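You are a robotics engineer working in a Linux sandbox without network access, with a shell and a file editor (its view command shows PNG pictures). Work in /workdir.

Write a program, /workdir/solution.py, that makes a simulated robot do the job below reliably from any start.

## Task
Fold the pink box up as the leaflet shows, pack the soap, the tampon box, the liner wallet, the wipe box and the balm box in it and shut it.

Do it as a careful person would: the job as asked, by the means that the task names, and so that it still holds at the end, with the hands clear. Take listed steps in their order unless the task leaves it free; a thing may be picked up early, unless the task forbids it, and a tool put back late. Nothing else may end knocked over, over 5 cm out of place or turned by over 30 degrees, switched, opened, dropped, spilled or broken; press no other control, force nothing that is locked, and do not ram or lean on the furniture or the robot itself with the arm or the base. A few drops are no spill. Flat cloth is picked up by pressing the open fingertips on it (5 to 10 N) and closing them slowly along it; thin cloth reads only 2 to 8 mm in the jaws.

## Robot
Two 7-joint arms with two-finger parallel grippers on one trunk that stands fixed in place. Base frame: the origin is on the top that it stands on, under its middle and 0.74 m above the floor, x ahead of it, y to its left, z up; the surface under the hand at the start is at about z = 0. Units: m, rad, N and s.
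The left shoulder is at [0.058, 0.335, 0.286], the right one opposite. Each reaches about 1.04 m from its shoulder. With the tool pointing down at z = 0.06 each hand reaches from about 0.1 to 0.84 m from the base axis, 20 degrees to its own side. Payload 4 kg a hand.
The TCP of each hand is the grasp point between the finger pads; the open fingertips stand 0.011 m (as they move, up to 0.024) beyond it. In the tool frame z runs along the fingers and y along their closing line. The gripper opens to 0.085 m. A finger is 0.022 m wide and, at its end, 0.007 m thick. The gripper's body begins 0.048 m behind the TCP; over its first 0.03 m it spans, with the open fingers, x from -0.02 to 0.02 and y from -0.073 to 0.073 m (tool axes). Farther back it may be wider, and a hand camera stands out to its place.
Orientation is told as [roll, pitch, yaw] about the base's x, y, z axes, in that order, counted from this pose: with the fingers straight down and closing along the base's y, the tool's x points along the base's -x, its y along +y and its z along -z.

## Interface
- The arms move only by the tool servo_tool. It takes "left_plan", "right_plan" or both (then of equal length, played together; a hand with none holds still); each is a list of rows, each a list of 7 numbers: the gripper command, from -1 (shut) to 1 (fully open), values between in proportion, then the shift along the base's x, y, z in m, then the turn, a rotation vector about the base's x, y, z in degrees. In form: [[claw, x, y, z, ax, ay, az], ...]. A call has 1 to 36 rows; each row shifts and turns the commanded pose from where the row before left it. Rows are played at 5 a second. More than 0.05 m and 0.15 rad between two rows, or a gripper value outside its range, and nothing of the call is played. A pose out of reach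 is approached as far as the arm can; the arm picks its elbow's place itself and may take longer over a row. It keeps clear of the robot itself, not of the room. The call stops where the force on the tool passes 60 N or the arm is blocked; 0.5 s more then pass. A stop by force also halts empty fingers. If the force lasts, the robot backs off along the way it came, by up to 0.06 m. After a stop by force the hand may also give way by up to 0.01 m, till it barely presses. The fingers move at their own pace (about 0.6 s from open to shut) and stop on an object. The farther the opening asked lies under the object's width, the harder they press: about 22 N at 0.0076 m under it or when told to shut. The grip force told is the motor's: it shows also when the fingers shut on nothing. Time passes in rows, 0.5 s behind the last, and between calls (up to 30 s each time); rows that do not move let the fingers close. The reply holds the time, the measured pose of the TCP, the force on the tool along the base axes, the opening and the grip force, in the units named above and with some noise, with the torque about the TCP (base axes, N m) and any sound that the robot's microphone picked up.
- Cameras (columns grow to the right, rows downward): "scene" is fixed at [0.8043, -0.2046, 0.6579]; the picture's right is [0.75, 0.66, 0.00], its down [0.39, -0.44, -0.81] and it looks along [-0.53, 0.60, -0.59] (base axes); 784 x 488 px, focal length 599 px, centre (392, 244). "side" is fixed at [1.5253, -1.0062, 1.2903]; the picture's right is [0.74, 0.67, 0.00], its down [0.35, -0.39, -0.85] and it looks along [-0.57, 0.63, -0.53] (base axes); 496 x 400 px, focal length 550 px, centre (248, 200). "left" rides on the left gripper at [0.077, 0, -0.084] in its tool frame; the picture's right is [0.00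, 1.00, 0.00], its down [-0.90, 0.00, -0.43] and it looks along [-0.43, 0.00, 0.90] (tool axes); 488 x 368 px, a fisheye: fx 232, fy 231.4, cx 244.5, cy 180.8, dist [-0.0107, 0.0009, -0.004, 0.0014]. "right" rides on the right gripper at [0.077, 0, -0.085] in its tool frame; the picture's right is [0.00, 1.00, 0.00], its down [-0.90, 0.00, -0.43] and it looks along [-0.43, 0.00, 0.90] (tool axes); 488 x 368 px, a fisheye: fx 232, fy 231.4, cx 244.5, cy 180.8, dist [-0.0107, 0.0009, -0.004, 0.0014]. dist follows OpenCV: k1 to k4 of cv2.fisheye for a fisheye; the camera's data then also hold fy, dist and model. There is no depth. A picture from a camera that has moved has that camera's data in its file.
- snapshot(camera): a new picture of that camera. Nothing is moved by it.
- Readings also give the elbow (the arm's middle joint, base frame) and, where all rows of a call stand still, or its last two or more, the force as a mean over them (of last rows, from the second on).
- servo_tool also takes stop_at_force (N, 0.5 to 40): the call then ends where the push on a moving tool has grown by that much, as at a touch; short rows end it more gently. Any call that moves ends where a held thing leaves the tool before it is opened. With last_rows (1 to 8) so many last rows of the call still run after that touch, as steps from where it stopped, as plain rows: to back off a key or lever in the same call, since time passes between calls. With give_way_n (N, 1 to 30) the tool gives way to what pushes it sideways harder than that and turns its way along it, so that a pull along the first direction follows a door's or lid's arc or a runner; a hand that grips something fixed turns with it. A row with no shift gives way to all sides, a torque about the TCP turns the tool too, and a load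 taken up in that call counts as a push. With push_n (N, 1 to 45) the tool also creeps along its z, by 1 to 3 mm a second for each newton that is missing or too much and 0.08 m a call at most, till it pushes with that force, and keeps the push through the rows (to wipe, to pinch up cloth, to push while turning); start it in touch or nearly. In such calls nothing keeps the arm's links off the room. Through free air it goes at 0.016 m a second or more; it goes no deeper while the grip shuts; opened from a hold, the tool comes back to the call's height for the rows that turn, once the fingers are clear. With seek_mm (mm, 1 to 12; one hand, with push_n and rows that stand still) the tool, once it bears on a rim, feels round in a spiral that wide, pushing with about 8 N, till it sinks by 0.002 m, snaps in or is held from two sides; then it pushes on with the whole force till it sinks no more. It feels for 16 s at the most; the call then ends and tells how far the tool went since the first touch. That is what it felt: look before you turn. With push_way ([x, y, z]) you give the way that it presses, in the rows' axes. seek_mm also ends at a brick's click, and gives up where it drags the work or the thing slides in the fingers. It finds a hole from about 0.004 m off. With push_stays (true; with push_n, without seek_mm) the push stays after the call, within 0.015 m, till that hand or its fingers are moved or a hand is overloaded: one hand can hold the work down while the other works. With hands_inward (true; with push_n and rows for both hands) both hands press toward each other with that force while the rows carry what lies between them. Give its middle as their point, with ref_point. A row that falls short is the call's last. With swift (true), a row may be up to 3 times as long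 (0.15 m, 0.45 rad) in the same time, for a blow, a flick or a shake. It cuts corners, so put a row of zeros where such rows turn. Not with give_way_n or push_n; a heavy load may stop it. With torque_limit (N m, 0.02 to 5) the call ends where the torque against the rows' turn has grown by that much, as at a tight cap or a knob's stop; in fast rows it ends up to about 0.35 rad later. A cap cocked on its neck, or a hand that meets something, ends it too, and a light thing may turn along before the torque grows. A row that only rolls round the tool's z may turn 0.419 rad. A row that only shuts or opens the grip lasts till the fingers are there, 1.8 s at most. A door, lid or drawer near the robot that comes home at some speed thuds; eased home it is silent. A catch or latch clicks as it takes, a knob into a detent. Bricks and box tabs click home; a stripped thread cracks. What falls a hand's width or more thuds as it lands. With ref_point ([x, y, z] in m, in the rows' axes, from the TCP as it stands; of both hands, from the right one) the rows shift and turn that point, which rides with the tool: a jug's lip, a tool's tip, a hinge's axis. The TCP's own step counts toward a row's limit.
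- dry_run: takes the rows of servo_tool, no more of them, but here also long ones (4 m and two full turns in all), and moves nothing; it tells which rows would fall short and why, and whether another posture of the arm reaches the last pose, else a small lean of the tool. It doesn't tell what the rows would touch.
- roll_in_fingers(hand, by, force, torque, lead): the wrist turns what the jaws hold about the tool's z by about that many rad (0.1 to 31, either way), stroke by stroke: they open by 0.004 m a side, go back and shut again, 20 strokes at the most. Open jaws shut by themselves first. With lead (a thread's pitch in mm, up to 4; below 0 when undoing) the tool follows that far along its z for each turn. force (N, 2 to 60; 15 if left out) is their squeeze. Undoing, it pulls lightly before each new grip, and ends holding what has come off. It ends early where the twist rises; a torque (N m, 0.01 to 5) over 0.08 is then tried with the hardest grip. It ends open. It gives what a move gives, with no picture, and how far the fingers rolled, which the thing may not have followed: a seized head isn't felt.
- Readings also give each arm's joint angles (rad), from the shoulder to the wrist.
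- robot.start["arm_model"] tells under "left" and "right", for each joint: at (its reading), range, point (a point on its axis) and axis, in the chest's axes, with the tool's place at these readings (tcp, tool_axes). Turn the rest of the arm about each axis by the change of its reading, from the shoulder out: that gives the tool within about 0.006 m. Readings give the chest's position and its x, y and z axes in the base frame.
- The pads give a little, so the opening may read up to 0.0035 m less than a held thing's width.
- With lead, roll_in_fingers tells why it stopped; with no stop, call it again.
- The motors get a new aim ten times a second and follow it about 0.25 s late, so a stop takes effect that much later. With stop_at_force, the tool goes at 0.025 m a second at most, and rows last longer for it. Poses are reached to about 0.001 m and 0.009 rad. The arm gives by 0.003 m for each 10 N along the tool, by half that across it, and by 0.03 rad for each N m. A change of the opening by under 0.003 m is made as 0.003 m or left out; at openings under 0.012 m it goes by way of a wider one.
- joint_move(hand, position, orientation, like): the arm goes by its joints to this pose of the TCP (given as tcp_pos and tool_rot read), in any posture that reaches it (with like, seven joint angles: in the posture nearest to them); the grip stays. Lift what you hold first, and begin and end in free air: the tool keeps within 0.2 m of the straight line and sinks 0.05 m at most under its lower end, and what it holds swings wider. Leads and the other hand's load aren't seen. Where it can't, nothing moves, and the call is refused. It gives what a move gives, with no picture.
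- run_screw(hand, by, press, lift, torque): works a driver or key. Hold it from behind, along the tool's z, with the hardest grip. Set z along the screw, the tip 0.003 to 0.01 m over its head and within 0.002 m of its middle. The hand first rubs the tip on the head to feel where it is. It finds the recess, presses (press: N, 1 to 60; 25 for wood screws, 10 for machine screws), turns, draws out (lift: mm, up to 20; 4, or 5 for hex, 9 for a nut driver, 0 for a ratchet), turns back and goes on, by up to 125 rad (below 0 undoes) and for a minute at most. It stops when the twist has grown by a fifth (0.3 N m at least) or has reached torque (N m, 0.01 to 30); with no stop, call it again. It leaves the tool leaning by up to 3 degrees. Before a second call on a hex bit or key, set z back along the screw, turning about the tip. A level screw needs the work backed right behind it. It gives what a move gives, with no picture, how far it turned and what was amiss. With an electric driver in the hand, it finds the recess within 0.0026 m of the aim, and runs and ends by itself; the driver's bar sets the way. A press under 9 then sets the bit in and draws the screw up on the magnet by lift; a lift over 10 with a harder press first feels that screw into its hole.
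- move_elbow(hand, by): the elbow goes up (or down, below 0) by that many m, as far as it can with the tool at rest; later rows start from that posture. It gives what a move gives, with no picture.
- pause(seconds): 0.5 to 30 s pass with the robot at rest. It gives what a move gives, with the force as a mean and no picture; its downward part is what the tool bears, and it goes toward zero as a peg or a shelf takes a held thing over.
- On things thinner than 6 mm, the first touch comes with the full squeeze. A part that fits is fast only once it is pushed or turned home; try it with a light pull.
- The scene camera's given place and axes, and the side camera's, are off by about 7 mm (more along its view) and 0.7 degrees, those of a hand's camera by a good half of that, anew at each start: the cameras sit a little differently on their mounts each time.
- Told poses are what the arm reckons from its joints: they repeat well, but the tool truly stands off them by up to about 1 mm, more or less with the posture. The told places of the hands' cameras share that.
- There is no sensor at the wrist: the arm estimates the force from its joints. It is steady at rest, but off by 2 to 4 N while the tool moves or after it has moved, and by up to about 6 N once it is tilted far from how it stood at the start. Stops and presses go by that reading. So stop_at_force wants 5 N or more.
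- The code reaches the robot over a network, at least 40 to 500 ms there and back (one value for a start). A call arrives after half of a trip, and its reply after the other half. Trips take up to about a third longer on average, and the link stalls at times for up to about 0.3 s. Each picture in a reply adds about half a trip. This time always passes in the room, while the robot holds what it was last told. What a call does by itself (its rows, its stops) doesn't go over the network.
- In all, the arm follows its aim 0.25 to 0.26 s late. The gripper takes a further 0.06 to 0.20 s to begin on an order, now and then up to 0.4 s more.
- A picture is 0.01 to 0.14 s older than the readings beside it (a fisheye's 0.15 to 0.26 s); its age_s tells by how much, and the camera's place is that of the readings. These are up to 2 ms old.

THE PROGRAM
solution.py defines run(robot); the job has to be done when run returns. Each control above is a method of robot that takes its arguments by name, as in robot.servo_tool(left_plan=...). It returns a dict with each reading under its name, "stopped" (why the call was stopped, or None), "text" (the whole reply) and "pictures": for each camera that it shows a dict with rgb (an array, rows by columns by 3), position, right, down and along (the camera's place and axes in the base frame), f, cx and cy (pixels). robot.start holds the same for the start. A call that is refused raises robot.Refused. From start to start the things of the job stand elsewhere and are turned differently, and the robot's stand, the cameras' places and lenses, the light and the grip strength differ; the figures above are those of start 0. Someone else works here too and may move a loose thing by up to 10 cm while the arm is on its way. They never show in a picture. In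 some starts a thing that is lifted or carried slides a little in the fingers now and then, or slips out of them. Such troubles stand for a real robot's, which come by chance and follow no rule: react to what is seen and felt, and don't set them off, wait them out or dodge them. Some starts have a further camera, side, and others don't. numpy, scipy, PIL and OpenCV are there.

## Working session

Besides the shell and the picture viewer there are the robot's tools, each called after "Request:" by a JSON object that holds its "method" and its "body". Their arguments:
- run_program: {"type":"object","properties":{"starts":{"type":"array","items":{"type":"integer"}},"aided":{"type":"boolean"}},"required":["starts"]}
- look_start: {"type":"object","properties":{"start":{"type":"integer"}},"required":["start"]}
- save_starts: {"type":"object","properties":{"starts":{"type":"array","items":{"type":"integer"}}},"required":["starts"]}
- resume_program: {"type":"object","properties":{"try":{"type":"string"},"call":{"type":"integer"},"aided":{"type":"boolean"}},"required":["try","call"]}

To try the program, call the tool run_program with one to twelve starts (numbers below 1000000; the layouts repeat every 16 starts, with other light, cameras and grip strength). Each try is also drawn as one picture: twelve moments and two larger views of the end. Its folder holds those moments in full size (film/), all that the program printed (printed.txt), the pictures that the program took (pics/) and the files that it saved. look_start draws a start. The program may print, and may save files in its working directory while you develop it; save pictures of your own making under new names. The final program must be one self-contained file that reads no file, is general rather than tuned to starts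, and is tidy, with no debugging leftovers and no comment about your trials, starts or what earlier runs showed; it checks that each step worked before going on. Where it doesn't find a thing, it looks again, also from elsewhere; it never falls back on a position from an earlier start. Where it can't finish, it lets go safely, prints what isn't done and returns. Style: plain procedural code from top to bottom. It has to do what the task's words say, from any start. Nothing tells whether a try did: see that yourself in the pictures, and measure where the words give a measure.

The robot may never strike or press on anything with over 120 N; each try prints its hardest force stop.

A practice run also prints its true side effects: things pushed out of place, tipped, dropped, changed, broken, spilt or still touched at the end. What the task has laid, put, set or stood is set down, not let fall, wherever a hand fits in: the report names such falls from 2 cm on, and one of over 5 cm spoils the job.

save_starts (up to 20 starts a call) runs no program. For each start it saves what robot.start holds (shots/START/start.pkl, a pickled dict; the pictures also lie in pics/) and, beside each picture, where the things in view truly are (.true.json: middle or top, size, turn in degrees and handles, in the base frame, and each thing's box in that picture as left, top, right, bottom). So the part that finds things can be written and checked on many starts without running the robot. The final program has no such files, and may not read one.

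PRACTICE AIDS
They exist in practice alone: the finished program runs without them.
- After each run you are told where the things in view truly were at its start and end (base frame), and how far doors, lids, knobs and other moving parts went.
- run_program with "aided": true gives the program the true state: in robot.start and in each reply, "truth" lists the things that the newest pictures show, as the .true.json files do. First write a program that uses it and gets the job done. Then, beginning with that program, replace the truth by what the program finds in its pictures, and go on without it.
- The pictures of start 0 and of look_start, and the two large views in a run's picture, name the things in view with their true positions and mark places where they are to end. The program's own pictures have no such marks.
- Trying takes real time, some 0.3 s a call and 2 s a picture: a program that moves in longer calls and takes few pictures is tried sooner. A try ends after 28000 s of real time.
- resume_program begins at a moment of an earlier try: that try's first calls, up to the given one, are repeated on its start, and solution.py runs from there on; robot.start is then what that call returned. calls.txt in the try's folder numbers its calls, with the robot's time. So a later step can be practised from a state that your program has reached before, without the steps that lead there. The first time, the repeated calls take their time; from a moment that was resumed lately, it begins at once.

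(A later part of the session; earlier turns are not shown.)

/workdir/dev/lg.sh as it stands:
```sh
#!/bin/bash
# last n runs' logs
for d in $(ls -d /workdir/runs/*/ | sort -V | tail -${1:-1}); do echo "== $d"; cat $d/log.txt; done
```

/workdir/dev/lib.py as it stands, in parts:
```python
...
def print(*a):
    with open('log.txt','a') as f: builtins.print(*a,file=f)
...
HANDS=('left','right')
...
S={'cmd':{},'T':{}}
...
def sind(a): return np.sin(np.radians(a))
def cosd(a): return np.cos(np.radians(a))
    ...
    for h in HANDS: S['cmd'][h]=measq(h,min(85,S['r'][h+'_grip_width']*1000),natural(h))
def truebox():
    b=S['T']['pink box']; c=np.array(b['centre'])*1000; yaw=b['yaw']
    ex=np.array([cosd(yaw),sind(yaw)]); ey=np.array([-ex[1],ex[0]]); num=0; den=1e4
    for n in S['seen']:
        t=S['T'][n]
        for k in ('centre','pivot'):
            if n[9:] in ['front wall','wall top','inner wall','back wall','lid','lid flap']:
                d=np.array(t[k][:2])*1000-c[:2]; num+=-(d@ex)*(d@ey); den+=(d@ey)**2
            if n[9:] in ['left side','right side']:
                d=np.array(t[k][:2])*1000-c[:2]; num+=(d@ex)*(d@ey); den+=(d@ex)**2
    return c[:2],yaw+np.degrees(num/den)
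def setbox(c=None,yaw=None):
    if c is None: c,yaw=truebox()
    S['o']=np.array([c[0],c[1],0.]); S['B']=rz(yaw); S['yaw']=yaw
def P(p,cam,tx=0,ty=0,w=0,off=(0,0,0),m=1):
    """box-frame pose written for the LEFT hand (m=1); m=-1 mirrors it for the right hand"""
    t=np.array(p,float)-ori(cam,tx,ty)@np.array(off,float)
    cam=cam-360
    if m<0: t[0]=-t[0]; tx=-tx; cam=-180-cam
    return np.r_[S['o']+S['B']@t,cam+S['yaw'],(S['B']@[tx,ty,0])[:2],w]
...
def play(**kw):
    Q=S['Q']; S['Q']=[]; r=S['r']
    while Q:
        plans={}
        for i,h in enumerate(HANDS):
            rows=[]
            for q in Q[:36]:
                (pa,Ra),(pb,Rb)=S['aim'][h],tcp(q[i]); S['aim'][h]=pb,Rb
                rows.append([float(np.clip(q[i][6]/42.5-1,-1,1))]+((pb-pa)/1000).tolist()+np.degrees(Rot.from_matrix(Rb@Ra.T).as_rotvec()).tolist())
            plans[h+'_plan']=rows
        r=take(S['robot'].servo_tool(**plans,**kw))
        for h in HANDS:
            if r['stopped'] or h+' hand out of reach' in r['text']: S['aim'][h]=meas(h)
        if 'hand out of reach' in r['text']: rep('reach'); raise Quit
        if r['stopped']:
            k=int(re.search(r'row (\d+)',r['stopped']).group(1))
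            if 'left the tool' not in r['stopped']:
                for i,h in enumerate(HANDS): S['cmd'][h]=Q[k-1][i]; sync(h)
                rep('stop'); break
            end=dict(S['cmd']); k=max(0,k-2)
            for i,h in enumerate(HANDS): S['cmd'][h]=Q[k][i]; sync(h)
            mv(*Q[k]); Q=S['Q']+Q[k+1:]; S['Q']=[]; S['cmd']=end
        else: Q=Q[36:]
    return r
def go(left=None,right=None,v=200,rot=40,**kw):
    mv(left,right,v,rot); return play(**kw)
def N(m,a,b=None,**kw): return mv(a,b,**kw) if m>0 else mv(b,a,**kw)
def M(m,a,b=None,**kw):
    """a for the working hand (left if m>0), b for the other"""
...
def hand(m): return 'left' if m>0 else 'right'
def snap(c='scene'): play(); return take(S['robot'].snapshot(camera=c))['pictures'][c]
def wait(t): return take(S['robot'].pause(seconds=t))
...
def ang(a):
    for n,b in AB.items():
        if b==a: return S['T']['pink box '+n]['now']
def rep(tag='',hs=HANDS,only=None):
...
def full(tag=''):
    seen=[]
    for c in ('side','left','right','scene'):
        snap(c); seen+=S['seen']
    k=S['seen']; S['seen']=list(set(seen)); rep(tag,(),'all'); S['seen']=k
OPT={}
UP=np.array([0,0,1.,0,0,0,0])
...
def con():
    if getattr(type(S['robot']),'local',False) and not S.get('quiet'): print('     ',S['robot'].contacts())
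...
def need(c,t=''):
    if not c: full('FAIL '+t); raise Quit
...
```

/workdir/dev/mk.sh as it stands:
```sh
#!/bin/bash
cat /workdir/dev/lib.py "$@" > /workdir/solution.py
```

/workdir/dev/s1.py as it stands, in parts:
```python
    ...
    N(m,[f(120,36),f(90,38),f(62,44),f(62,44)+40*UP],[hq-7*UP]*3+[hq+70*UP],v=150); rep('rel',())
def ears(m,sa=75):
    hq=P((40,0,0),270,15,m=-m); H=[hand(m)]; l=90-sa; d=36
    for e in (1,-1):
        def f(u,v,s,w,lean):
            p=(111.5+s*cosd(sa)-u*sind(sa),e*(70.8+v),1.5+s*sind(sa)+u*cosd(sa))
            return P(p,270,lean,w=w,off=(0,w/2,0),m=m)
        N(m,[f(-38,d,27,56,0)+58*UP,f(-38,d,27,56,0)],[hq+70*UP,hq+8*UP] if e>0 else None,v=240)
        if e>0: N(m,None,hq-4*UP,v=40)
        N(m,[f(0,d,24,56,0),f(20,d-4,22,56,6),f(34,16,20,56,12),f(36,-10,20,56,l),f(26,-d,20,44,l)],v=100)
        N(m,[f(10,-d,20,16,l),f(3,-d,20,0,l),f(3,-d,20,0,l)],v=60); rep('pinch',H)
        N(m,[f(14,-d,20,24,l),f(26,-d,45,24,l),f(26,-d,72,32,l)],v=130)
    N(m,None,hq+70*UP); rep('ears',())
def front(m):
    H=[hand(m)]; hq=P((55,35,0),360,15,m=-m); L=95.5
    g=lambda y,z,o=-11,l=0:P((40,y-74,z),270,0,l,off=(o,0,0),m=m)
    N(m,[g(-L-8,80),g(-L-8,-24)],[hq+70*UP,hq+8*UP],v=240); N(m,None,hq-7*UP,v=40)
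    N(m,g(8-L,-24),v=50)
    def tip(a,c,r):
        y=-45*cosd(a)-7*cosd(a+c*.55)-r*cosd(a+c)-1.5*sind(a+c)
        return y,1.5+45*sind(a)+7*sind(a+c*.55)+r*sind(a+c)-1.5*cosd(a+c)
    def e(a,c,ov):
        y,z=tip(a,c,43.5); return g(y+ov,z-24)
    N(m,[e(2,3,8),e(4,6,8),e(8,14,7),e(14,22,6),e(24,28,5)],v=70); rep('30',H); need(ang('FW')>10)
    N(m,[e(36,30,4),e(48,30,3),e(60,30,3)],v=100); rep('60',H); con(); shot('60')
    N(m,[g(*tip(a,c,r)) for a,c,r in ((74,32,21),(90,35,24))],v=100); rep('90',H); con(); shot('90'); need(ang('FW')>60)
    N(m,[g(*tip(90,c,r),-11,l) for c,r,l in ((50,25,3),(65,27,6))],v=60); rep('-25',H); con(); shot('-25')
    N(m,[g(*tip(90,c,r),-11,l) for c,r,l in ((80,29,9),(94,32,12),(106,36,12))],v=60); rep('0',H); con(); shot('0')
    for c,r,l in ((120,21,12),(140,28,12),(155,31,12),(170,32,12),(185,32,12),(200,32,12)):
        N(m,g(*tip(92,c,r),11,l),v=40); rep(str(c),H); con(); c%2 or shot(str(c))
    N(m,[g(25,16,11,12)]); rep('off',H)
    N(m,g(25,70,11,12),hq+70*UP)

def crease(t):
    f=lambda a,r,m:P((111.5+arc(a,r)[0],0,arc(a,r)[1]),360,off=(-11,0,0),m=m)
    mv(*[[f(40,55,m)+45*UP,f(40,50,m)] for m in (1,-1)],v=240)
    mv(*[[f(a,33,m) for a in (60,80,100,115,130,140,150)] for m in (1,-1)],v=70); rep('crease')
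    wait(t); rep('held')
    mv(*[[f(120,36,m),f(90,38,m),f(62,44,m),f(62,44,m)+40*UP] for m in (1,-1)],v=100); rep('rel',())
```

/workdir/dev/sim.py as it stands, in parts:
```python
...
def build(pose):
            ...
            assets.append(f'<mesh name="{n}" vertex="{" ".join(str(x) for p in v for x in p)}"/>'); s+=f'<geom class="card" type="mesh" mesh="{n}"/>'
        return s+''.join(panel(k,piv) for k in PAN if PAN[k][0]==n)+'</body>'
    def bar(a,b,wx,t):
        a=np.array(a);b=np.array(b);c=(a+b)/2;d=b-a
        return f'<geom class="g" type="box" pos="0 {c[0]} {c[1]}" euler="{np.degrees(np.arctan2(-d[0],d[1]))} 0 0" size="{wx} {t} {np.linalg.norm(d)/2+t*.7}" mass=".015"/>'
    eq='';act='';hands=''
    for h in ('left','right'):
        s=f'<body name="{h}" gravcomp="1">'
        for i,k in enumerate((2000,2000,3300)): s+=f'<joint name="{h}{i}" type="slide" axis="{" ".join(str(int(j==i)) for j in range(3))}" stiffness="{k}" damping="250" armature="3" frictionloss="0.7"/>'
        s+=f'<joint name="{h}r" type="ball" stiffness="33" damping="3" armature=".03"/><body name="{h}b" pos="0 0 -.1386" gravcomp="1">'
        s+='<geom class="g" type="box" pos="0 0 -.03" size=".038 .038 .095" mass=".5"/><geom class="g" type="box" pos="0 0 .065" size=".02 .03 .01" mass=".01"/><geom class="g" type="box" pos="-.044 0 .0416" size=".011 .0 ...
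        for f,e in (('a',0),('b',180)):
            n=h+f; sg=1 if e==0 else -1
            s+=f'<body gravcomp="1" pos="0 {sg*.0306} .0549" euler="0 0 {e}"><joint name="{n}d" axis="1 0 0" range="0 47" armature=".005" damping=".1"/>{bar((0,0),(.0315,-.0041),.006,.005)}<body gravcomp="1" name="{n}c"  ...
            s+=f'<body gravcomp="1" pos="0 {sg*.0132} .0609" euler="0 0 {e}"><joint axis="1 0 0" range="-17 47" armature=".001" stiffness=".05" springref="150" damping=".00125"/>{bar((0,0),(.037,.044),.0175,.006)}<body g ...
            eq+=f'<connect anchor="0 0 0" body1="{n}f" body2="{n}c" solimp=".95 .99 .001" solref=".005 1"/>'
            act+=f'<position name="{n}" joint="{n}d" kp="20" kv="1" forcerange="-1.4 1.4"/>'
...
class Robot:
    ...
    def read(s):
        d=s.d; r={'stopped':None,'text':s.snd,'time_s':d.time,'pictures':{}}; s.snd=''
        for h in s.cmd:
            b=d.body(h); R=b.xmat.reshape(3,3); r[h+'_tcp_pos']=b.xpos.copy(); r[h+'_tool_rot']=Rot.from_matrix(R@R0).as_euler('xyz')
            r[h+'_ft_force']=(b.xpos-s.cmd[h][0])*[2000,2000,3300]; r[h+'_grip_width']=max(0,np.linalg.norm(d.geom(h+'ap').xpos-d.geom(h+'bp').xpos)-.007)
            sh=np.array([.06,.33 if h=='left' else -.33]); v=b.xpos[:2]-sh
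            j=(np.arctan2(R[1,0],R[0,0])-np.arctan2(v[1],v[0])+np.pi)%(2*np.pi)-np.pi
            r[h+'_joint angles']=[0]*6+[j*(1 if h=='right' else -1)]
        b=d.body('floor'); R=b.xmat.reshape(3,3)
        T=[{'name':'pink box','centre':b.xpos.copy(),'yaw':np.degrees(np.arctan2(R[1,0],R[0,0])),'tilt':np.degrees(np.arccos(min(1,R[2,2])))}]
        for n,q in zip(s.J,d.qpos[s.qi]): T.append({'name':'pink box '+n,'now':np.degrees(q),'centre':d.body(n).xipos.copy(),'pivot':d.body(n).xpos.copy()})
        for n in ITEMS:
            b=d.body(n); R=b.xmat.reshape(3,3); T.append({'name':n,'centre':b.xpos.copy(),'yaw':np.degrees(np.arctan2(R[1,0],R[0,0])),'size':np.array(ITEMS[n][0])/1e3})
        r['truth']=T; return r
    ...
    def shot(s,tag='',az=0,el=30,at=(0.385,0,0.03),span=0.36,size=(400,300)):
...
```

Request:
{"method": "resume_program", "body": {"try": "012_start4", "call": 23, "aided": true}}

```text
start 4: the program ran to its end; ended at 137 s after 25 calls; force stops 0; side effects: care box is still touched; care box inner is still touched; picture: runs/016_start4/film.png
truly, at the start (base frame, m): pink box middle [0.314, 0.242, 0.002], turned 99.0 degrees; soap middle [0.338, -0.088, 0.011], turned 148.0 degrees; pink box inside top [0.312, 0.241, 0.003], turned 99.0 degrees; tampon box middle [0.165, -0.156, 0.013], turned 158.0 degrees; liner wallet middle [0.315, 0.014, 0.009], turned -71.0 degrees; wipe box middle [0.405, 0.599, 0.01], turned -3.0 degrees; balm box middle [0.336, 0.46, 0.011], turned 140.0 degrees; pink box left side middle [0.334, 0.109, 0.002], turned to 0.0 degrees (shut 90.0, open 0.0); pink box left front ear middle [0.432, 0.124, 0.002], turned to -0.0 degrees (shut 90.0, open 0.0); pink box right front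 ear middle [0.392, 0.389, 0.002], turned to -0.0 degrees (shut 90.0, open 0.0); pink box left back ear middle [0.239, 0.095, 0.002], turned to 0.0 degrees (shut 90.0, open 0.0); pink box right side middle [0.294, 0.374, 0.002], turned to 0.0 degrees (shut 90.0, open 0.0); pink box left lid wing middle [0.144, 0.091, 0.002], turned to 0.0 degrees (shut 90.0, open 0.0); pink box front wall middle [0.41, 0.256, 0.002], turned to -0.0 degrees (shut 90.0, open 0.0); pink box wall top middle [0.435, 0.26, 0.002], turned to -0.0 degrees (shut 90.0, open 0.0); pink box inner wall middle [0.46, 0.264, 0.002], turned to -0.0 degrees (shut 90.0, open 0.0)
truly, at the end (base frame, m): pink box middle [0.394, -0.004, 0.002], turned 88.0 degrees; soap middle [0.409, -0.301, 0.011], turned 180.0 degrees; tampon box middle [0.253, -0.3, 0.013], turned 90.0 degrees; liner wallet middle [0.332, -0.301, 0.009], turned 180.0 degrees; wipe box middle [0.405, 0.599, 0.01], turned -3.0 degrees; balm box middle [0.336, 0.46, 0.011], turned 140.0 degrees; pink box inner wall middle [0.529, -0.008, 0.028], turned to 12.4 degrees (shut 90.0, open 0.0); pink box right side middle [0.398, 0.109, 0.024], turned to 86.6 degrees (shut 90.0, open 0.0); pink box wall top middle [0.516, -0.008, 0.006], turned to 45.1 degrees (shut 90.0, open 0.0); pink box right back ear middle [0.302, 0.111, 0.024], turned to 2.3 degrees (shut 90.0, open 0.0); pink box back wall middle [0.298, -0.001, 0.002], turned to 0.2 degrees (shut 90.0, open 0.0); pink box front wall middle [0.491, -0.007, 0.003], turned to 2.5 degrees (shut 90.0, open 0.0); pink box left front ear middle [0.49, -0.12, 0.024], turned to -1.0 degrees (shut 90.0, open 0.0); pink box right front ear middle [0.497, 0.107, 0.024], turned to -3.1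 degrees (shut 90.0, open 0.0); pink box lid middle [0.206, 0.002, 0.002], turned to -0.1 degrees (shut 90.0, open 0.0); pink box right lid wing middle [0.207, 0.126, 0.002], turned to 0.4 degrees (shut 90.0, open 0.0)
truly, parts that move: pink box left side turns from 90 (shut) to 0 (open) degrees: 0 at the start, 0 to 144.2 on the way, 86.1 at the end; pink box left front ear turns from 90 (shut) to 0 (open) degrees: -0 at the start, -18.6 to -0 on the way, -1 at the end; pink box right front ear turns from 90 (shut) to 0 (open) degrees: -0 at the start, -20.9 to 0.1 on the way, -3.1 at the end; pink box left back ear turns from 90 (shut) to 0 (open) degrees: 0 at the start, -19 to 3.6 on the way, 1.8 at the end; pink box right side turns from 90 (shut) to 0 (open) degrees: 0 at the start, 0 to 145.1 on the way, 86.6 at the end; pink box left lid wing turns from 90 (shut) to 0 (open) degrees: 0 at the start, 0 to 0 on the way, 0 at the end; pink box front wall turns from 90 (shut) to 0 (open) degrees: -0 at the start, -1.6 to 2.6 on the way, 2.5 at the end; pink box wall top turns from 90 (shut) to 0 (open) degrees: -0 at the start, -0.1 to 45.1 on the way, 45.1 at the end
```

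```bash
cd /workdir && dev/lg.sh
```

```text
== /workdir/runs/016_start4/
[2|68s] pried L(151 1 35.2)e(8.5 0.7 3.2)f(19 1 13)w0 LS=69 RS=52
[3|70s] off L(172 1 0.7)e(-0.2 1.2 -1.3)f(1 1 0)w0 RS=22
[4|73s] fold L(100 1 22.3)e(3.9 0.9 3.5)f(9 2 9)w0 RS=140 RFE=-9 RBE=-9
[5|75s] rel RS=70 RFE=0 RBE=-0
[6|78s] crease L(99 1 22.5)e(4.0 0.8 3.2)f(12 2 13)w0 R(-99 0 23.5)e(-3.8 -0.3 4.2)f(-14 3 11)w0 LS=139 RS=139 LFE=-4 RFE=-4 LBE=-4 RBE=-4
[7|98s] held L(97 1 20.2)e(2.1 1.0 0.9)f(8 1 7)w0 R(-97 0 21.5)e(-1.9 -0.5 2.2)f(-10 2 6)w0 LS=144 RS=145 LFE=-19 RFE=-21 LBE=-19 RBE=-21
[8|100s] rel LS=86 RS=87 LFE=-6 RFE=-8 LBE=-6 RBE=-8
[9|107s] pinch L(110 35 21.7)e(-0.6 0.3 -0.6)f(0 3 0)w32 box(-1 -10 2 y-2.9 t0) RS=85 RBE=3
[10|113s] pinch L(110 -34 20.7)e(-0.1 1.3 -1.0)f(3 2 0)w0 box(-1 -8 2 y-2.6 t0) RS=113 RFE=-3 RBE=2
[11|115s] ears box(-2 -7 2 y-2.5 t0) RS=87
[12|120s] pinch R(-110 35 24.9)e(0.1 0.4 2.8)f(-2 4 9)w30 box(-1 -12 2 y-1.5 t0) LS=84 LBE=4
[13|126s] pinch R(-111 -34 22.3)e(-0.5 0.3 0.6)f(-4 1 1)w0 box(-1 -12 2 y-1.4 t0) LS=116 LFE=-1 LBE=2 FW=-2
[14|128s] ears box(-1 -12 2 y-1.5 t0) LS=86
[20|130s] nudged box(0 2 2 y0.0 t0) LS=86 RS=87 LFE=-1 RFE=-3 LBE=2 RBE=2 FW=-2 WT=0 BW=0
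[21|137s] 30 R(-40 -156 34.8)e(-0.3 -1.8 1.2)f(-2 -3 0)w0 box(-1 1 2 y-0.7 t0) FW=3 WT=45 IW=12
[25|137s] FAIL  box(-1 1 2 y-0.7 t0) RS=87 LFE=-1 RFE=-3 RBE=2 FW=2 WT=45 IW=12 BW=0 LID=0 RW=0
```

```bash
cd /workdir && python3 - <<'E'
s=open('/workdir/dev/s1.py').read()
a=s.index("def ears("); b=s.index("def front(")
s=s[:a]+'''def ears(m):
    hq=P((50,0,0),360,15,m=-m); H=[hand(m)]
    for e in (1,-1):
        g=lambda x,y,z:P((x,e*y,z),360,m=m)
        f=lambda a,r:g(111.5-r*sind(a),70.8+r*cosd(a),7)
        N(m,[f(-45,47)+53*UP,f(-45,47)],[hq+70*UP,hq+8*UP] if e>0 else None,v=200)
        if e>0: N(m,None,hq-6*UP,v=40)
        N(m,[f(a,r) for a,r in ((-25,38),(0,37),(25,38),(50,38),(75,38))],v=100); rep('60',H); con()
        N(m,[f(100,38),f(125,38),g(90,36,7),g(94,36,7),g(94,36,7)],v=100); rep('170',H); con(); need(ang('LR'[m>0]+'FB'[e>0]+'E')>150)
        N(m,[g(88,34,20),g(88,30,60)],v=200)
    N(m,[g(140,0,60),g(140,0,33),g(121,0,33),g(121,0,33),g(140,0,40),g(140,0,70)],[hq-6*UP]*5+[hq+70*UP]); rep('ears',())
'''+s[b:]
open('/workdir/dev/s1.py','w').write(s)
E
cat > /tmp/t1.py <<'E'
def main():
    R=S['robot']
    for n in ('left side','right side'): R.qmax[R.J.index(n)]=float(OPT.get('q',2.9)); R.d.qpos[R.qi[R.J.index(n)]]=1.5
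    wait(1); setbox(); ears(1); S['quiet']=1; ears(-1)
E
python3 dev/sim.py dev/s1.py /tmp/t1.py save=ears | cut -c1-250
cat > dev/e3.py <<'E'
def main():
    snap(); setbox()
    ears(1); ears(-1); full(); setbox()
    front(-1)
    full()
E
dev/mk.sh dev/s1.py dev/e3.py; sed -n 29,32p runs/016_start4/calls.txt
```

```text
[2|6s] 60 L(77 83 7.0)e(1.9 2.5 0.0)f(4 5 0)w0 LS=83 RS=92 RBE=95
      {'floor/right back ear': 1.4, 'leftaf/right back ear': 3.6}
[3|8s] 170 L(93 37 7.0)e(-1.2 1.1 0.0)f(-2 2 0)w0 RS=84 RBE=170
      {'leftaf/right back ear': 1.3, 'leftbf/right back ear': 0.5}
[4|11s] 60 L(76 -83 7.1)e(1.7 -2.4 0.1)f(3 -5 0)w0 LS=82 RS=91 RFE=95 RBE=77
      {'floor/right front ear': 1.1, 'leftbf/right front ear': 3.5}
[5|12s] 170 L(93 -37 7.0)e(-1.2 -1.1 0.0)f(-2 -2 0)w0 RS=84 RFE=170
      {'leftaf/right front ear': 0.6, 'leftbf/right front ear': 1.3}
[6|15s] ears RS=88 RFE=77
real 5s
29 77.8 s servo_tool
30 98.3 s pause
31 100.1 s servo_tool
32 107.2 s servo_tool
```

Request:
{"method": "resume_program", "body": {"try": "016_start4", "call": 31, "aided": true}}

```text
start 4: the program ran to its end; ended at 145 s after 32 calls; force stops 1, the hardest at 64 N; side effects: none; picture: runs/017_start4/film.png
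truly, at the start (base frame, m): pink box middle [0.314, 0.242, 0.002], turned 99.0 degrees; soap middle [0.338, -0.088, 0.011], turned 148.0 degrees; pink box inside top [0.312, 0.241, 0.003], turned 99.0 degrees; tampon box middle [0.165, -0.156, 0.013], turned 158.0 degrees; liner wallet middle [0.315, 0.014, 0.009], turned -71.0 degrees; wipe box middle [0.405, 0.599, 0.01], turned -3.0 degrees; balm box middle [0.336, 0.46, 0.011], turned 140.0 degrees; pink box left side middle [0.334, 0.109, 0.002], turned to 0.0 degrees (shut 90.0, open 0.0); pink box left front ear middle [0.432, 0.124, 0.002], turned to -0.0 degrees (shut 90.0, open 0.0); pink box right front ear middle [0.392, 0.389, 0.002], turned to -0.0 degrees (shut 90.0, open 0.0); pink box left back ear middle [0.239, 0.095, 0.002], turned to 0.0 degrees (shut 90.0, open 0.0); pink box right side middle [0.294, 0.374, 0.002], turned to 0.0 degrees (shut 90.0, open 0.0); pink box left lid wing middle [0.144, 0.091, 0.002], turned to 0.0 degrees (shut 90.0, open 0.0); pink box front wall middle [0.41, 0.256, 0.002], turned to -0.0 degrees (shut 90.0, open 0.0); pink box wall top middle [0.435, 0.26, 0.002], turned to -0.0 degrees (shut 90.0, open 0.0); pink box inner wall middle [0.46, 0.264, 0.002], turned to -0.0 degrees (shut 90.0, open 0.0)
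truly, at the end (base frame, m): pink box middle [0.414, -0.002, 0.002], turned 96.0 degrees; soap middle [0.409, -0.301, 0.011], turned 180.0 degrees; pink box inside top [0.412, -0.002, 0.003], turned 96.0 degrees; tampon box middle [0.253, -0.3, 0.013], turned 90.0 degrees; liner wallet middle [0.332, -0.301, 0.009], turned 180.0 degrees; wipe box middle [0.405, 0.599, 0.01], turned -3.0 degrees; balm box middle [0.336, 0.46, 0.011], turned 140.0 degrees; pink box right back ear middle [0.329, 0.078, 0.025], turned to 78.4 degrees (shut 90.0, open 0.0); pink box left side middle [0.426, -0.114, 0.024], turned to 86.5 degrees (shut 90.0, open 0.0); pink box inner wall middle [0.499, 0.008, 0.06], turned to 27.3 degrees (shut 90.0, open 0.0); pink box right side middle [0.401, 0.11, 0.024], turned to 87.1 degrees (shut 90.0, open 0.0); pink box left front ear middle [0.493, -0.078, 0.026], turned to 89.2 degrees (shut 90.0, open 0.0); pink box left back ear middle [0.352, -0.096, 0.025], turned to 88.3 degrees (shut 90.0, open 0.0); pink box wall top middle [0.514, 0.009, 0.04], turned to 52.3 degrees (shut 90.0, open 0.0); pink box front wall middle [0.501, 0.008, 0.019], turned to 51.5 degrees (shut 90.0, open 0.0); pink box back wall middle [0.317, -0.012, 0.002], turned to 0.0 degrees (shut 90.0, open 0.0)
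truly, parts that move: pink box left side turns from 90 (shut) to 0 (open) degrees: 0 at the start, 0 to 144.2 on the way, 86.5 at the end; pink box left front ear turns from 90 (shut) to 0 (open) degrees: -0 at the start, -18.6 to 172 on the way, 89.2 at the end; pink box right front ear turns from 90 (shut) to 0 (open) degrees: -0 at the start, -20.9 to 172 on the way, 97.6 at the end; pink box left back ear turns from 90 (shut) to 0 (open) degrees: 0 at the start, -19 to 171.9 on the way, 88.3 at the end; pink box right side turns from 90 (shut) to 0 (open) degrees: 0 at the start, 0 to 145.1 on the way, 87.1 at the end; pink box left lid wing turns from 90 (shut) to 0 (open) degrees: 0 at the start, 0 to 0.1 on the way, 0.1 at the end; pink box front wall turns from 90 (shut) to 0 (open) degrees: -0 at the start, -0.2 to 91.5 on the way, 51.5 at the end; pink box wall top turns from 90 (shut) to 0 (open) degrees: -0 at the start, -0 to 97.4 on the way, 52.3 at the end
```

```bash
cd /workdir && dev/lg.sh
```

```text
== /workdir/runs/017_start4/
[2|103s] 60 L(75 81 7.1)e(-0.2 0.8 0.1)f(1 2 1)w0 LS=86 RS=92 LFE=-6 LBE=-6 RBE=96
[3|105s] 170 L(94 36 6.6)e(-0.0 0.2 -0.4)f(-1 -1 0)w0 box(0 -2 2 y-0.1 t0) RS=82 RFE=-8 RBE=172
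[4|108s] 60 L(75 -80 6.5)e(-0.0 0.2 -0.5)f(0 0 -2)w0 box(0 -2 2 y-0.2 t0) RS=91 RFE=104
[5|110s] 170 L(94 -35 7.3)e(-0.1 1.2 0.3)f(-2 0 0)w0 box(0 -2 2 y-0.1 t0) RS=81 RFE=172 RBE=89
[6|113s] ears RS=87 RFE=90
[7|116s] 60 R(-75 81 7.0)e(-0.1 0.3 -0.0)f(0 4 1)w0 box(0 -2 2 y0.1 t0) LS=92 LBE=95
[8|118s] 170 R(-94 36 6.9)e(-0.4 0.3 -0.1)f(-1 1 1)w0 box(0 -2 2 y0.1 t0) LS=83 LBE=172
[9|121s] 60 R(-75 -81 7.0)e(-0.2 -0.3 -0.0)f(-1 -1 0)w0 box(0 -2 2 y0.0 t0) LS=92 LFE=104
[10|122s] 170 R(-94 -35 7.0)e(0.0 0.6 -0.0)f(0 1 2)w0 box(0 -2 2 y-0.0 t0) LS=81 LFE=172 LBE=89
[11|125s] ears box(0 -2 2 y0.2 t0) LS=86 LFE=89
[15|125s]  box(0 -2 2 y0.2 t0) LS=86 RS=87 LFE=89 RFE=89 LBE=89 RBE=89 FW=0 WT=0 BW=0
[16|132s] 30 R(-42 -157 34.7)e(-1.7 -2.1 1.1)f(-2 -5 1)w0 box(-1 2 1 y-1.0 t0) FW=29 WT=11 IW=9
[17|133s] 60 R(-40 -108 66.6)e(0.1 0.2 -0.2)f(-2 -3 2)w0 box(-1 2 1 y-1.1 t0) FW=67 WT=9 IW=8
[18|134s] 90 R(-41 -73 73.5)e(-0.5 -2.7 -0.2)f(-1 -7 -2)w0 box(-1 2 2 y-1.1 t0) LFE=98 RFE=98 FW=91 WT=12
[19|135s] -25 R(-40 -60 68.3)e(-0.3 -2.4 2.2)f(-2 -7 2)w0 box(-1 2 1 y-1.3 t0) LFE=109 RFE=109 WT=38 IW=12
[20|136s] 0 R(-39 -47 50.5)e(0.6 -3.0 6.5)f(-2 -7 13)w0 box(-1 2 1 y-1.3 t0) WT=76 IW=13
[21|138s] 120 R(-38 -43 47.2)e(1.7 -5.8 10.1)f(-4 -7 19)w0 box(-1 2 1 y-1.3 t0) LS=89 RS=89 WT=80 IW=15
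[22|138s] 140 R(-38 -42 42.7)e(1.8 -5.1 18.2)f(-7 -2 36)w0 box(-1 2 1 y-1.3 t0) LS=92 RS=92 WT=84 IW=19
[23|140s] 155 R(-38 -42 42.4)e(1.8 -0.4 25.7)f(-11 10 53)w0 box(-1 2 1 y-1.3 t0)
  STOPPED stopped in row 2 (right hand): the force on the tool passed its limit 
[24|140s] stop L(55 37 5.4)e(0.0 0.0 -0.0)f(2 0 3)w0 R(-37 -41 43.4)e(-0.0 0.0 -0.0)f(-1 0 6)w0 box(-1 1 2 y-0.9 t0) LS=90 RS=90 LFE=98 RFE=98 WT=86 IW=15
[24|140s] 170 R(-37 -41 43.4)e(-0.0 0.0 -0.0)f(-1 0 6)w0 box(-1 1 2 y-0.9 t0)
[25|142s] 185 R(-40 -56 10.3)e(0.3 1.2 -0.3)f(-3 3 5)w0 box(-2 -14 1 y2.6 t0) LS=91 RS=90 LFE=90 FW=88 WT=97 IW=58
[26|143s] 200 R(-40 -65 10.4)e(-0.2 1.2 -0.9)f(-1 2 3)w0 box(0 -27 2 y5.6 t0) RBE=78 WT=96 IW=51
[27|144s] off R(-41 -39 11.8)e(-0.9 -0.8 -1.9)f(-2 0 0)w0 box(0 -27 2 y5.7 t0) LS=87 FW=52 WT=52 IW=27
[32|145s]  box(0 -27 2 y5.8 t0) LS=86 RS=87 LFE=89 LBE=88 RBE=78 FW=52 WT=52 IW=27 BW=0
```

```bash
cd /workdir
sed -i 's/(2000,2000,3300)/(1800,1800,2400)/; s/\[2000,2000,3300\]/[1800,1800,2400]/' dev/sim.py
python3 - <<'E'
s=open('/workdir/dev/s1.py').read()
a=s.index("def front("); b=s.index("def crease(")
s=s[:a]+'''def front(m):
    H=[hand(m)]; hq=P((60,35,0),360,15,m=-m); L=95.5; D=float(OPT.get('dy',0))
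    g=lambda y,z,cam=360,o=7,l=0:P((45,y-74+D-o*cosd(l),z+o*sind(l)),cam,0,l,m=m)
    N(m,[g(-L-8,80,270,11),g(-L-8,-12,270,11)],[hq+70*UP,hq+8*UP],v=240); N(m,None,hq-8*UP,v=40)
    N(m,g(8-L,-12,270,11),v=50)
    def tip(a,c,r):
        k=a+min(.8*c,95)
        return -45*cosd(a)-7*cosd(k)-r*cosd(a+c)-1.5*sind(a+c),1.5+45*sind(a)+7*sind(k)+r*sind(a+c)-1.5*cosd(a+c)
    def e(a,c,ov,cam=270,o=11):
        y,z=tip(a,c,43.5); return g(y+ov,z-12,cam,o)
    N(m,[e(2,3,8),e(4,6,8),e(9,12,7),e(16,18,6),e(26,20,5)],v=70); rep('30',H); need(ang('FW')>10)
    N(m,[e(38,20,4,290,13),e(50,20,3,315,13),e(62,20,3,340,12)],v=100); rep('60',H); con(); shot('60')
    N(m,[g(*tip(a,c,r)) for a,c,r in ((76,22,31),(89,28,32))],v=100); rep('90',H); con(); shot('90'); need(ang('FW')>60)
    N(m,[g(*tip(89,c,32),l=l) for c,l in ((45,3),(60,6),(75,9))],v=60); rep('75',H); con(); shot('-25')
    for a,c,r,o,l in ((85,90,32,7,12),(85,104,32,7,15),(85,118,32,7,15),(85,145,18,-7,15),(86,158,20,-7,15),(88,165,26,-7,15),(90,175,32,-7,15),(90,190,34,-7,15),(90,200,35,-7,15),(90,210,37,-7,15)):
        N(m,g(*tip(a,c,r),o=o,l=l),v=40); rep(str(c),H); con(); shot(str(c)); need(np.linalg.norm(S['r'][H[0]+'_ft_force'])<40)
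    N(m,[g(25,16,o=-7,l=15)]); rep('off',H)
    N(m,g(25,70,o=-7,l=15),hq+70*UP)
'''+s[b:]
open('/workdir/dev/s1.py','w').write(s)
E
cat > /tmp/t2.py <<'E'
def main():
    R=S['robot']
    for n in ('left front ear','right front ear'): R.qmax[R.J.index(n)]=3.25
    wait(1)
    setbox(); S['view']=dict(az=75,el=15,at=(.43,0,.06),span=.3); front(-1)
E
python3 dev/sim.py dev/s1.py /tmp/t2.py load=ears mucard=.6 top=.9 save=front| sed 's/box([^)]*)//' | cut -c1-260 | grep -v '{' | tail -16; grep -n snapshot runs/017_start4/calls.txt | sed -n 5,10p
```

```text
[2|7s] 30 R(-45 -160 43.2)e(-0.5 -2.6 -0.9)f(-1 -5 -2)w0 LS=84 RS=82 LFE=88 RFE=87 LBE=79 RBE=81 FW=23 WT=15 IW=13
[3|9s] 60 R(-46 -116 78.6)e(-1.5 -2.9 -0.3)f(-3 -5 -1)w0  FW=51 WT=18 IW=15
[4|11s] 90 R(-46 -69 84.2)e(-1.1 -3.0 2.0)f(-2 -5 5)w0  LS=83 FW=79 WT=20 IW=17
[5|12s] 75 R(-46 -47 66.1)e(-0.5 -1.3 4.6)f(-1 -2 11)w0  LFE=95 RFE=95 FW=91 WT=39 IW=22
[6|12s] 90 R(-45 -47 59.3)e(-0.4 -0.3 4.5)f(-1 0 11)w0  FW=86 WT=56
[7|13s] 104 R(-45 -46 51.1)e(-0.4 0.0 5.1)f(-1 0 12)w0  LS=84 RS=84 FW=85 WT=67 IW=28
[8|14s] 118 R(-45 -47 42.7)e(-0.3 1.0 5.6)f(-1 2 13)w0  LS=89 RS=89 LFE=92 RFE=93 FW=84 WT=83
[9|14s] 145 R(-45 -48 39.6)e(-0.3 3.0 7.9)f(0 5 19)w0  LS=90 RS=90 LFE=89 RFE=89 LBE=80 FW=82 WT=89 IW=30
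[10|15s] 158 R(-45 -49 34.4)e(-0.2 4.0 7.2)f(0 7 17)w0  FW=85 WT=86 IW=46
[11|16s] 165 R(-45 -49 25.0)e(-0.2 4.1 5.2)f(0 7 12)w0  FW=87 WT=93 IW=55
[12|16s] 175 R(-45 -50 15.6)e(-0.1 5.7 3.4)f(0 10 8)w5 IW=53
[13|17s] 190 R(-45 -57 14.5)e(0.0 8.1 4.2)f(0 14 10)w1 WT=95 IW=69
[14|18s] 200 R(-44 -60 13.7)e(0.5 11.1 3.0)f(1 20 7)w1  IW=73
[15|18s] 210 R(-43 -65 13.5)e(1.8 12.3 2.3)f(3 22 6)w1  IW=74
[16|19s] off R(-45 -43 15.8)e(0.4 -0.3 1.9)f(1 -1 5)w7  FW=80 WT=72 IW=52
real 11s
32:32 100.2 s snapshot
43:43 125.4 s snapshot
44:44 125.6 s snapshot
45:45 125.7 s snapshot
46:46 125.8 s snapshot
60:60 144.8 s snapshot
```

```bash
cd /workdir && python3 - <<'E'
s=open('/workdir/dev/s1.py').read()
s=s.replace("cam=360,o=7,l=0:P((45,","cam=270,o=11,l=0:P((50,").replace("e(38,20,4,290,13),e(50,20,3,315,13),e(62,20,3,340,12)","e(38,20,4),e(50,20,3),e(62,20,3)")
s=s.replace("((45,3),(60,6),(75,9))","((45,5),(60,10),(75,15))")
s=s.replace("((85,90,32,7,12),(85,104,32,7,15),(85,118,32,7,15),(85,145,18,-7,15),(86,158,20,-7,15),(88,165,26,-7,15),(90,175,32,-7,15),(90,190,34,-7,15),(90,200,35,-7,15),(90,210,37,-7,15))",
"((85,90,32,11,20),(85,104,32,11,26),(85,118,32,11,32),(87,130,34,11,32),(90,150,21,-11,30),(90,160,28,-11,25),(90,172,32,-11,20),(90,185,34,-11,15),(90,198,35,-11,15),(90,210,37,-11,15))").replace("o=-7,l=15","o=-11,l=15").replace("hq=P((60,35,0)","hq=P((65,35,0)")
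open('/workdir/dev/s1.py','w').write(s)
E
python3 dev/sim.py dev/s1.py /tmp/t2.py load=ears mucard=.6 top=.9 save=front| sed 's/box([^)]*)//' | cut -c1-260 | grep -v '{' | tail -12
cat > dev/e3.py <<'E'
def main():
    snap(); setbox()
    front(-1)
    full()
E
dev/mk.sh dev/s1.py dev/e3.py
```

```text
[7|11s] 104 R(-50 -49 53.8)e(-0.1 -0.2 4.7)f(0 0 11)w0  RS=85 WT=67 IW=29
[8|12s] 118 R(-50 -50 45.8)e(-0.0 0.4 4.7)f(0 1 11)w0  LS=88 RS=89 LFE=93 RFE=94 FW=86 WT=79 IW=33
[9|13s] 130 R(-50 -50 37.3)e(-0.0 0.3 4.5)f(0 0 11)w0  LS=91 RS=91 LFE=91 RFE=92 WT=92
[10|13s] 150 R(-50 -47 34.0)e(-0.0 -0.9 10.8)f(0 -2 26)w0  FW=88 WT=98 IW=28
[11|14s] 160 R(-50 -44 23.2)e(-0.0 2.7 7.6)f(0 5 18)w0  LFE=90 RFE=91 LBE=80 WT=99 IW=48
[12|15s] 172 R(-50 -46 15.9)e(0.0 4.8 5.3)f(0 9 13)w0  RFE=90 IW=63
[13|15s] 185 R(-50 -51 13.5)e(0.0 6.9 4.4)f(0 12 11)w0 IW=75
  !! sound: click
[14|16s] 198 R(-50 -57 12.4)e(0.3 9.1 3.2)f(1 16 8)w0 WT=93 IW=88
[15|16s] 210 R(-48 -63 11.9)e(1.6 10.5 1.7)f(3 19 4)w0 
[16|17s] off R(-50 -39 12.9)e(0.4 -0.9 -0.3)f(1 -2 -1)w0  FW=87 WT=80 IW=78
real 6s
```

Request:
{"method": "resume_program", "body": {"try": "017_start4", "call": 46, "aided": true}}

```text
start 4: the program ran to its end; ended at 147 s after 21 calls; force stops 0; side effects: none; picture: runs/018_start4/film.png
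truly, at the start (base frame, m): pink box middle [0.314, 0.242, 0.002], turned 99.0 degrees; soap middle [0.338, -0.088, 0.011], turned 148.0 degrees; pink box inside top [0.312, 0.241, 0.003], turned 99.0 degrees; tampon box middle [0.165, -0.156, 0.013], turned 158.0 degrees; liner wallet middle [0.315, 0.014, 0.009], turned -71.0 degrees; wipe box middle [0.405, 0.599, 0.01], turned -3.0 degrees; balm box middle [0.336, 0.46, 0.011], turned 140.0 degrees; pink box left side middle [0.334, 0.109, 0.002], turned to 0.0 degrees (shut 90.0, open 0.0); pink box left front ear middle [0.432, 0.124, 0.002], turned to -0.0 degrees (shut 90.0, open 0.0); pink box right front ear middle [0.392, 0.389, 0.002], turned to -0.0 degrees (shut 90.0, open 0.0); pink box left back ear middle [0.239, 0.095, 0.002], turned to 0.0 degrees (shut 90.0, open 0.0); pink box right side middle [0.294, 0.374, 0.002], turned to 0.0 degrees (shut 90.0, open 0.0); pink box left lid wing middle [0.144, 0.091, 0.002], turned to 0.0 degrees (shut 90.0, open 0.0); pink box front wall middle [0.41, 0.256, 0.002], turned to -0.0 degrees (shut 90.0, open 0.0); pink box wall top middle [0.435, 0.26, 0.002], turned to -0.0 degrees (shut 90.0, open 0.0); pink box inner wall middle [0.46, 0.264, 0.002], turned to -0.0 degrees (shut 90.0, open 0.0)
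truly, at the end (base frame, m): pink box middle [0.399, 0.0, 0.002], turned 96.0 degrees; soap middle [0.409, -0.301, 0.011], turned 180.0 degrees; pink box inside top [0.397, 0.0, 0.003], turned 96.0 degrees; tampon box middle [0.253, -0.3, 0.013], turned 90.0 degrees; liner wallet middle [0.332, -0.301, 0.009], turned 180.0 degrees; wipe box middle [0.405, 0.599, 0.01], turned -3.0 degrees; balm box middle [0.336, 0.46, 0.011], turned 140.0 degrees; pink box right back ear middle [0.319, 0.079, 0.025], turned to 89.1 degrees (shut 90.0, open 0.0); pink box right side middle [0.388, 0.112, 0.024], turned to 87.0 degrees (shut 90.0, open 0.0); pink box left side middle [0.411, -0.112, 0.024], turned to 86.4 degrees (shut 90.0, open 0.0); pink box left front ear middle [0.479, -0.077, 0.026], turned to 89.1 degrees (shut 90.0, open 0.0); pink box inner wall middle [0.483, 0.009, 0.058], turned to 31.5 degrees (shut 90.0, open 0.0); pink box left back ear middle [0.337, -0.095, 0.025], turned to 88.6 degrees (shut 90.0, open 0.0); pink box wall top middle [0.501, 0.01, 0.04], turned to 55.7 degrees (shut 90.0, open 0.0); pink box front wall middle [0.487, 0.009, 0.019], turned to 50.2 degrees (shut 90.0, open 0.0); pink box back wall middle [0.303, -0.01, 0.002], turned to 0.0 degrees (shut 90.0, open 0.0)
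truly, parts that move: pink box left side turns from 90 (shut) to 0 (open) degrees: 0 at the start, 0 to 91.9 on the way, 86.4 at the end; pink box left front ear turns from 90 (shut) to 0 (open) degrees: -0 at the start, -6.3 to 172 on the way, 89.1 at the end; pink box right front ear turns from 90 (shut) to 0 (open) degrees: -0 at the start, -7.6 to 172 on the way, 89.5 at the end; pink box left back ear turns from 90 (shut) to 0 (open) degrees: 0 at the start, -6.5 to 171.9 on the way, 88.6 at the end; pink box right side turns from 90 (shut) to 0 (open) degrees: 0 at the start, 0 to 92.2 on the way, 87 at the end; pink box left lid wing turns from 90 (shut) to 0 (open) degrees: 0 at the start, 0 to 0.1 on the way, 0.1 at the end; pink box front wall turns from 90 (shut) to 0 (open) degrees: -0 at the start, -0.2 to 90.8 on the way, 50.2 at the end; pink box wall top turns from 90 (shut) to 0 (open) degrees: -0 at the start, -0 to 98.4 on the way, 55.7 at the end
```

```bash
cd /workdir && dev/lg.sh
```

```text
== /workdir/runs/018_start4/
[2|132s] 30 R(-52 -161 45.4)e(-2.3 -3.9 1.2)f(-4 -6 2)w0 box(-1 2 2 y-0.6 t0) RS=87 LFE=89 RFE=89 LBE=89 RBE=89 FW=26 WT=11 IW=10
[3|133s] 60 R(-50 -114 79.4)e(0.2 -1.6 0.4)f(-2 -4 3)w0 box(-1 1 2 y-0.6 t0) LS=86 FW=63 WT=10 IW=9
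[4|134s] 90 R(-49 -72 81.3)e(0.9 -2.2 -0.9)f(-1 -4 -1)w0 box(-1 1 2 y-0.7 t0) LFE=90 RFE=90 FW=91 WT=11
[5|135s] 75 R(-48 -51 65.6)e(1.5 -2.0 2.3)f(-2 -4 4)w0 box(-1 2 1 y-0.7 t0) LFE=94 RFE=94 WT=55 IW=12
[6|136s] 90 R(-48 -49 58.9)e(1.5 0.6 1.8)f(0 -1 6)w0 box(-1 2 1 y-0.7 t0) RFE=93 WT=68
[7|137s] 104 R(-48 -49 50.4)e(1.6 0.5 1.4)f(-2 0 7)w0 box(-1 1 1 y-0.7 t0) LS=88 RS=89 FW=89 WT=86
[8|138s] 118 R(-48 -49 42.8)e(1.8 0.9 1.6)f(-1 2 9)w0 box(-1 1 1 y-0.7 t0) LS=90 RS=90 LFE=92 WT=98 IW=14
[9|139s] 130 R(-49 -51 37.6)e(1.4 -0.3 4.8)f(-3 1 14)w0 box(-1 1 1 y-0.7 t0) RFE=92 IW=24
[10|140s] 150 R(-47 -45 28.4)e(2.8 1.2 5.4)f(0 4 13)w0 box(-1 1 1 y-0.7 t0) IW=41
[11|141s] 160 R(-49 -43 15.7)e(1.0 3.2 0.3)f(0 5 4)w0 box(-1 1 1 y-0.6 t0) LFE=91 IW=58
[12|142s] 172 R(-48 -45 13.4)e(1.7 5.7 2.8)f(-1 10 12)w0 LFE=90 RFE=90 IW=60
[13|142s] 185 R(-47 -51 12.9)e(2.5 7.0 3.9)f(-2 13 15)w0 box(-1 -5 1 y1.3 t0) IW=61
[14|143s] 198 R(-47 -58 13.9)e(3.4 7.9 4.6)f(-1 13 13)w0 box(-1 -10 1 y3.4 t0)
[15|144s] 210 R(-45 -64 13.8)e(4.8 9.4 3.6)f(1 15 13)w0 box(0 -15 1 y5.2 t0) WT=97
[16|145s] off R(-50 -38 13.0)e(0.1 -0.1 -0.2)f(-1 -1 1)w0 box(0 -15 2 y5.2 t0) LS=86 RS=87 FW=50 WT=56 IW=32
[21|146s]  box(2 -12 2 y5.4 t0) LS=86 RS=87 LFE=89 LBE=89 RBE=89 FW=50 WT=56 IW=32 BW=0
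```

```bash
cd /workdir && python3 - <<'E'
s=open('/workdir/dev/lib.py').read()
s=s.replace("""        else: Q=Q[36:]
    return r""","""        else: Q=Q[36:]
    keep()
    return r
def keep():
    with open('state.txt','a') as f: f.write(json.dumps([S['r']['time_s'],{h:[S['cmd'][h].tolist(),S['aim'][h][0].tolist(),S['aim'][h][1].tolist()] for h in HANDS}])+'\\n')""")
s=s.replace("def truebox():","""    for h,(q,p,R) in globals().get('RESUME',{}).items(): S['cmd'][h]=np.array(q); S['aim'][h]=np.array(p),np.array(R)
def truebox():""")
open('/workdir/dev/lib.py','w').write(s)
E
cat > dev/rs.py <<'E'
#!/usr/bin/env python3
# rs.py try call : append the commanded state at that call to solution.py
import sys,json,glob
d=glob.glob('/workdir/runs/'+sys.argv[1]+'*')[0]; n=int(sys.argv[2])
t=float(open(d+'/calls.txt').read().split('\n')[n-1].split()[1])
st=[json.loads(l) for l in open(d+'/state.txt')]
st=[s for s in st if s[0]<=t+.051][-1]
open('/workdir/solution.py','a').write('\nRESUME=%r\n'%st[1]); print(d,n,t,st[0])
E
chmod +x dev/rs.py; sed -n 55,58p runs/018_start4/calls.txt
cat > dev/e3.py <<'E'
def main():
    snap(); setbox(); m=-1; H=['right']
    S['aim']['right']=(S['aim']['right'][0]-S['B']@[1,3.2,.3],S['aim']['right'][1]); S['aim']['left']=(S['aim']['left'][0]-[0,0,13],S['aim']['left'][1])
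    hq=P((65,35,0),360,15,m=-m); S['cmd']['left']=hq-8*UP
    g=lambda y,z,cam=270,o=-11,l=20:P((50,y-74-o*cosd(l),z+o*sind(l)),cam,0,l,m=m)
    N(m,None,P((65,39,-12),360,15,m=-m)); rep('hold')
    for y,z in ((16,20),(13,21),(10,22),(7,23.5),(4,25),(1,26),(-2,26),(-4,22),(-4,16)):
        N(m,g(y,z),v=30); rep('%s %s'%(y,z),H)
    N(m,[g(25,16)]); rep('off',H)
    N(m,g(25,70),hq+70*UP)
    full()
E
dev/mk.sh dev/s1.py dev/e3.py
```

```text
55 139.0 s servo_tool
56 140.0 s servo_tool
57 140.8 s servo_tool
58 141.6 s servo_tool
```

Request:
{"method": "resume_program", "body": {"try": "018_start4", "call": 57, "aided": true}}

```text
start 4: the program ran to its end; ended at 152 s after 17 calls; force stops 0; side effects: none; picture: runs/019_start4/film.png
truly, at the start (base frame, m): pink box middle [0.314, 0.242, 0.002], turned 99.0 degrees; soap middle [0.338, -0.088, 0.011], turned 148.0 degrees; pink box inside top [0.312, 0.241, 0.003], turned 99.0 degrees; tampon box middle [0.165, -0.156, 0.013], turned 158.0 degrees; liner wallet middle [0.315, 0.014, 0.009], turned -71.0 degrees; wipe box middle [0.405, 0.599, 0.01], turned -3.0 degrees; balm box middle [0.336, 0.46, 0.011], turned 140.0 degrees; pink box left side middle [0.334, 0.109, 0.002], turned to 0.0 degrees (shut 90.0, open 0.0); pink box left front ear middle [0.432, 0.124, 0.002], turned to -0.0 degrees (shut 90.0, open 0.0); pink box right front ear middle [0.392, 0.389, 0.002], turned to -0.0 degrees (shut 90.0, open 0.0); pink box left back ear middle [0.239, 0.095, 0.002], turned to 0.0 degrees (shut 90.0, open 0.0); pink box right side middle [0.294, 0.374, 0.002], turned to 0.0 degrees (shut 90.0, open 0.0); pink box left lid wing middle [0.144, 0.091, 0.002], turned to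 0.0 degrees (shut 90.0, open 0.0); pink box front wall middle [0.41, 0.256, 0.002], turned to -0.0 degrees (shut 90.0, open 0.0); pink box wall top middle [0.435, 0.26, 0.002], turned to -0.0 degrees (shut 90.0, open 0.0); pink box inner wall middle [0.46, 0.264, 0.002], turned to -0.0 degrees (shut 90.0, open 0.0)
truly, at the end (base frame, m): pink box middle [0.399, -0.002, 0.002], turned 94.0 degrees; soap middle [0.409, -0.301, 0.011], turned 180.0 degrees; pink box inside top [0.397, -0.002, 0.003], turned 94.0 degrees; tampon box middle [0.253, -0.3, 0.013], turned 90.0 degrees; liner wallet middle [0.332, -0.301, 0.009], turned 180.0 degrees; wipe box middle [0.405, 0.599, 0.01], turned -3.0 degrees; balm box middle [0.336, 0.46, 0.011], turned 140.0 degrees; pink box right back ear middle [0.322, 0.081, 0.025], turned to 89.1 degrees (shut 90.0, open 0.0); pink box left side middle [0.406, -0.114, 0.024], turned to 86.5 degrees (shut 90.0, open 0.0); pink box left front ear middle [0.476, -0.081, 0.026], turned to 88.4 degrees (shut 90.0, open 0.0); pink box right side middle [0.391, 0.111, 0.024], turned to 87.1 degrees (shut 90.0, open 0.0); pink box inner wall middle [0.482, 0.004, 0.057], turned to 34.4 degrees (shut 90.0, open 0.0); pink box left back ear middle [0.333, -0.094, 0.025], turned to 88.6 degrees (shut 90.0, open 0.0); pink box wall top middle [0.5, 0.005, 0.04], turned to 56.2 degrees (shut 90.0, open 0.0); pink box front wall middle [0.487, 0.004, 0.019], turned to 50.6 degrees (shut 90.0, open 0.0); pink box back wall middle [0.302, -0.008, 0.002], turned to 0.0 degrees (shut 90.0, open 0.0)
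truly, parts that move: pink box left side turns from 90 (shut) to 0 (open) degrees: 0 at the start, 0 to 90.4 on the way, 86.5 at the end; pink box left front ear turns from 90 (shut) to 0 (open) degrees: -0 at the start, -0 to 94.3 on the way, 88.4 at the end; pink box right front ear turns from 90 (shut) to 0 (open) degrees: -0 at the start, -0 to 94.3 on the way, 89.5 at the end; pink box left back ear turns from 90 (shut) to 0 (open) degrees: 0 at the start, 0 to 88.8 on the way, 88.6 at the end; pink box right side turns from 90 (shut) to 0 (open) degrees: 0 at the start, 0 to 90.4 on the way, 87.1 at the end; pink box left lid wing turns from 90 (shut) to 0 (open) degrees: 0 at the start, 0 to 0 on the way, 0 at the end; pink box front wall turns from 90 (shut) to 0 (open) degrees: -0 at the start, -0.1 to 90.8 on the way, 50.6 at the end; pink box wall top turns from 90 (shut) to 0 (open) degrees: -0 at the start, -0 to 98.4 on the way, 56.2 at the end
```

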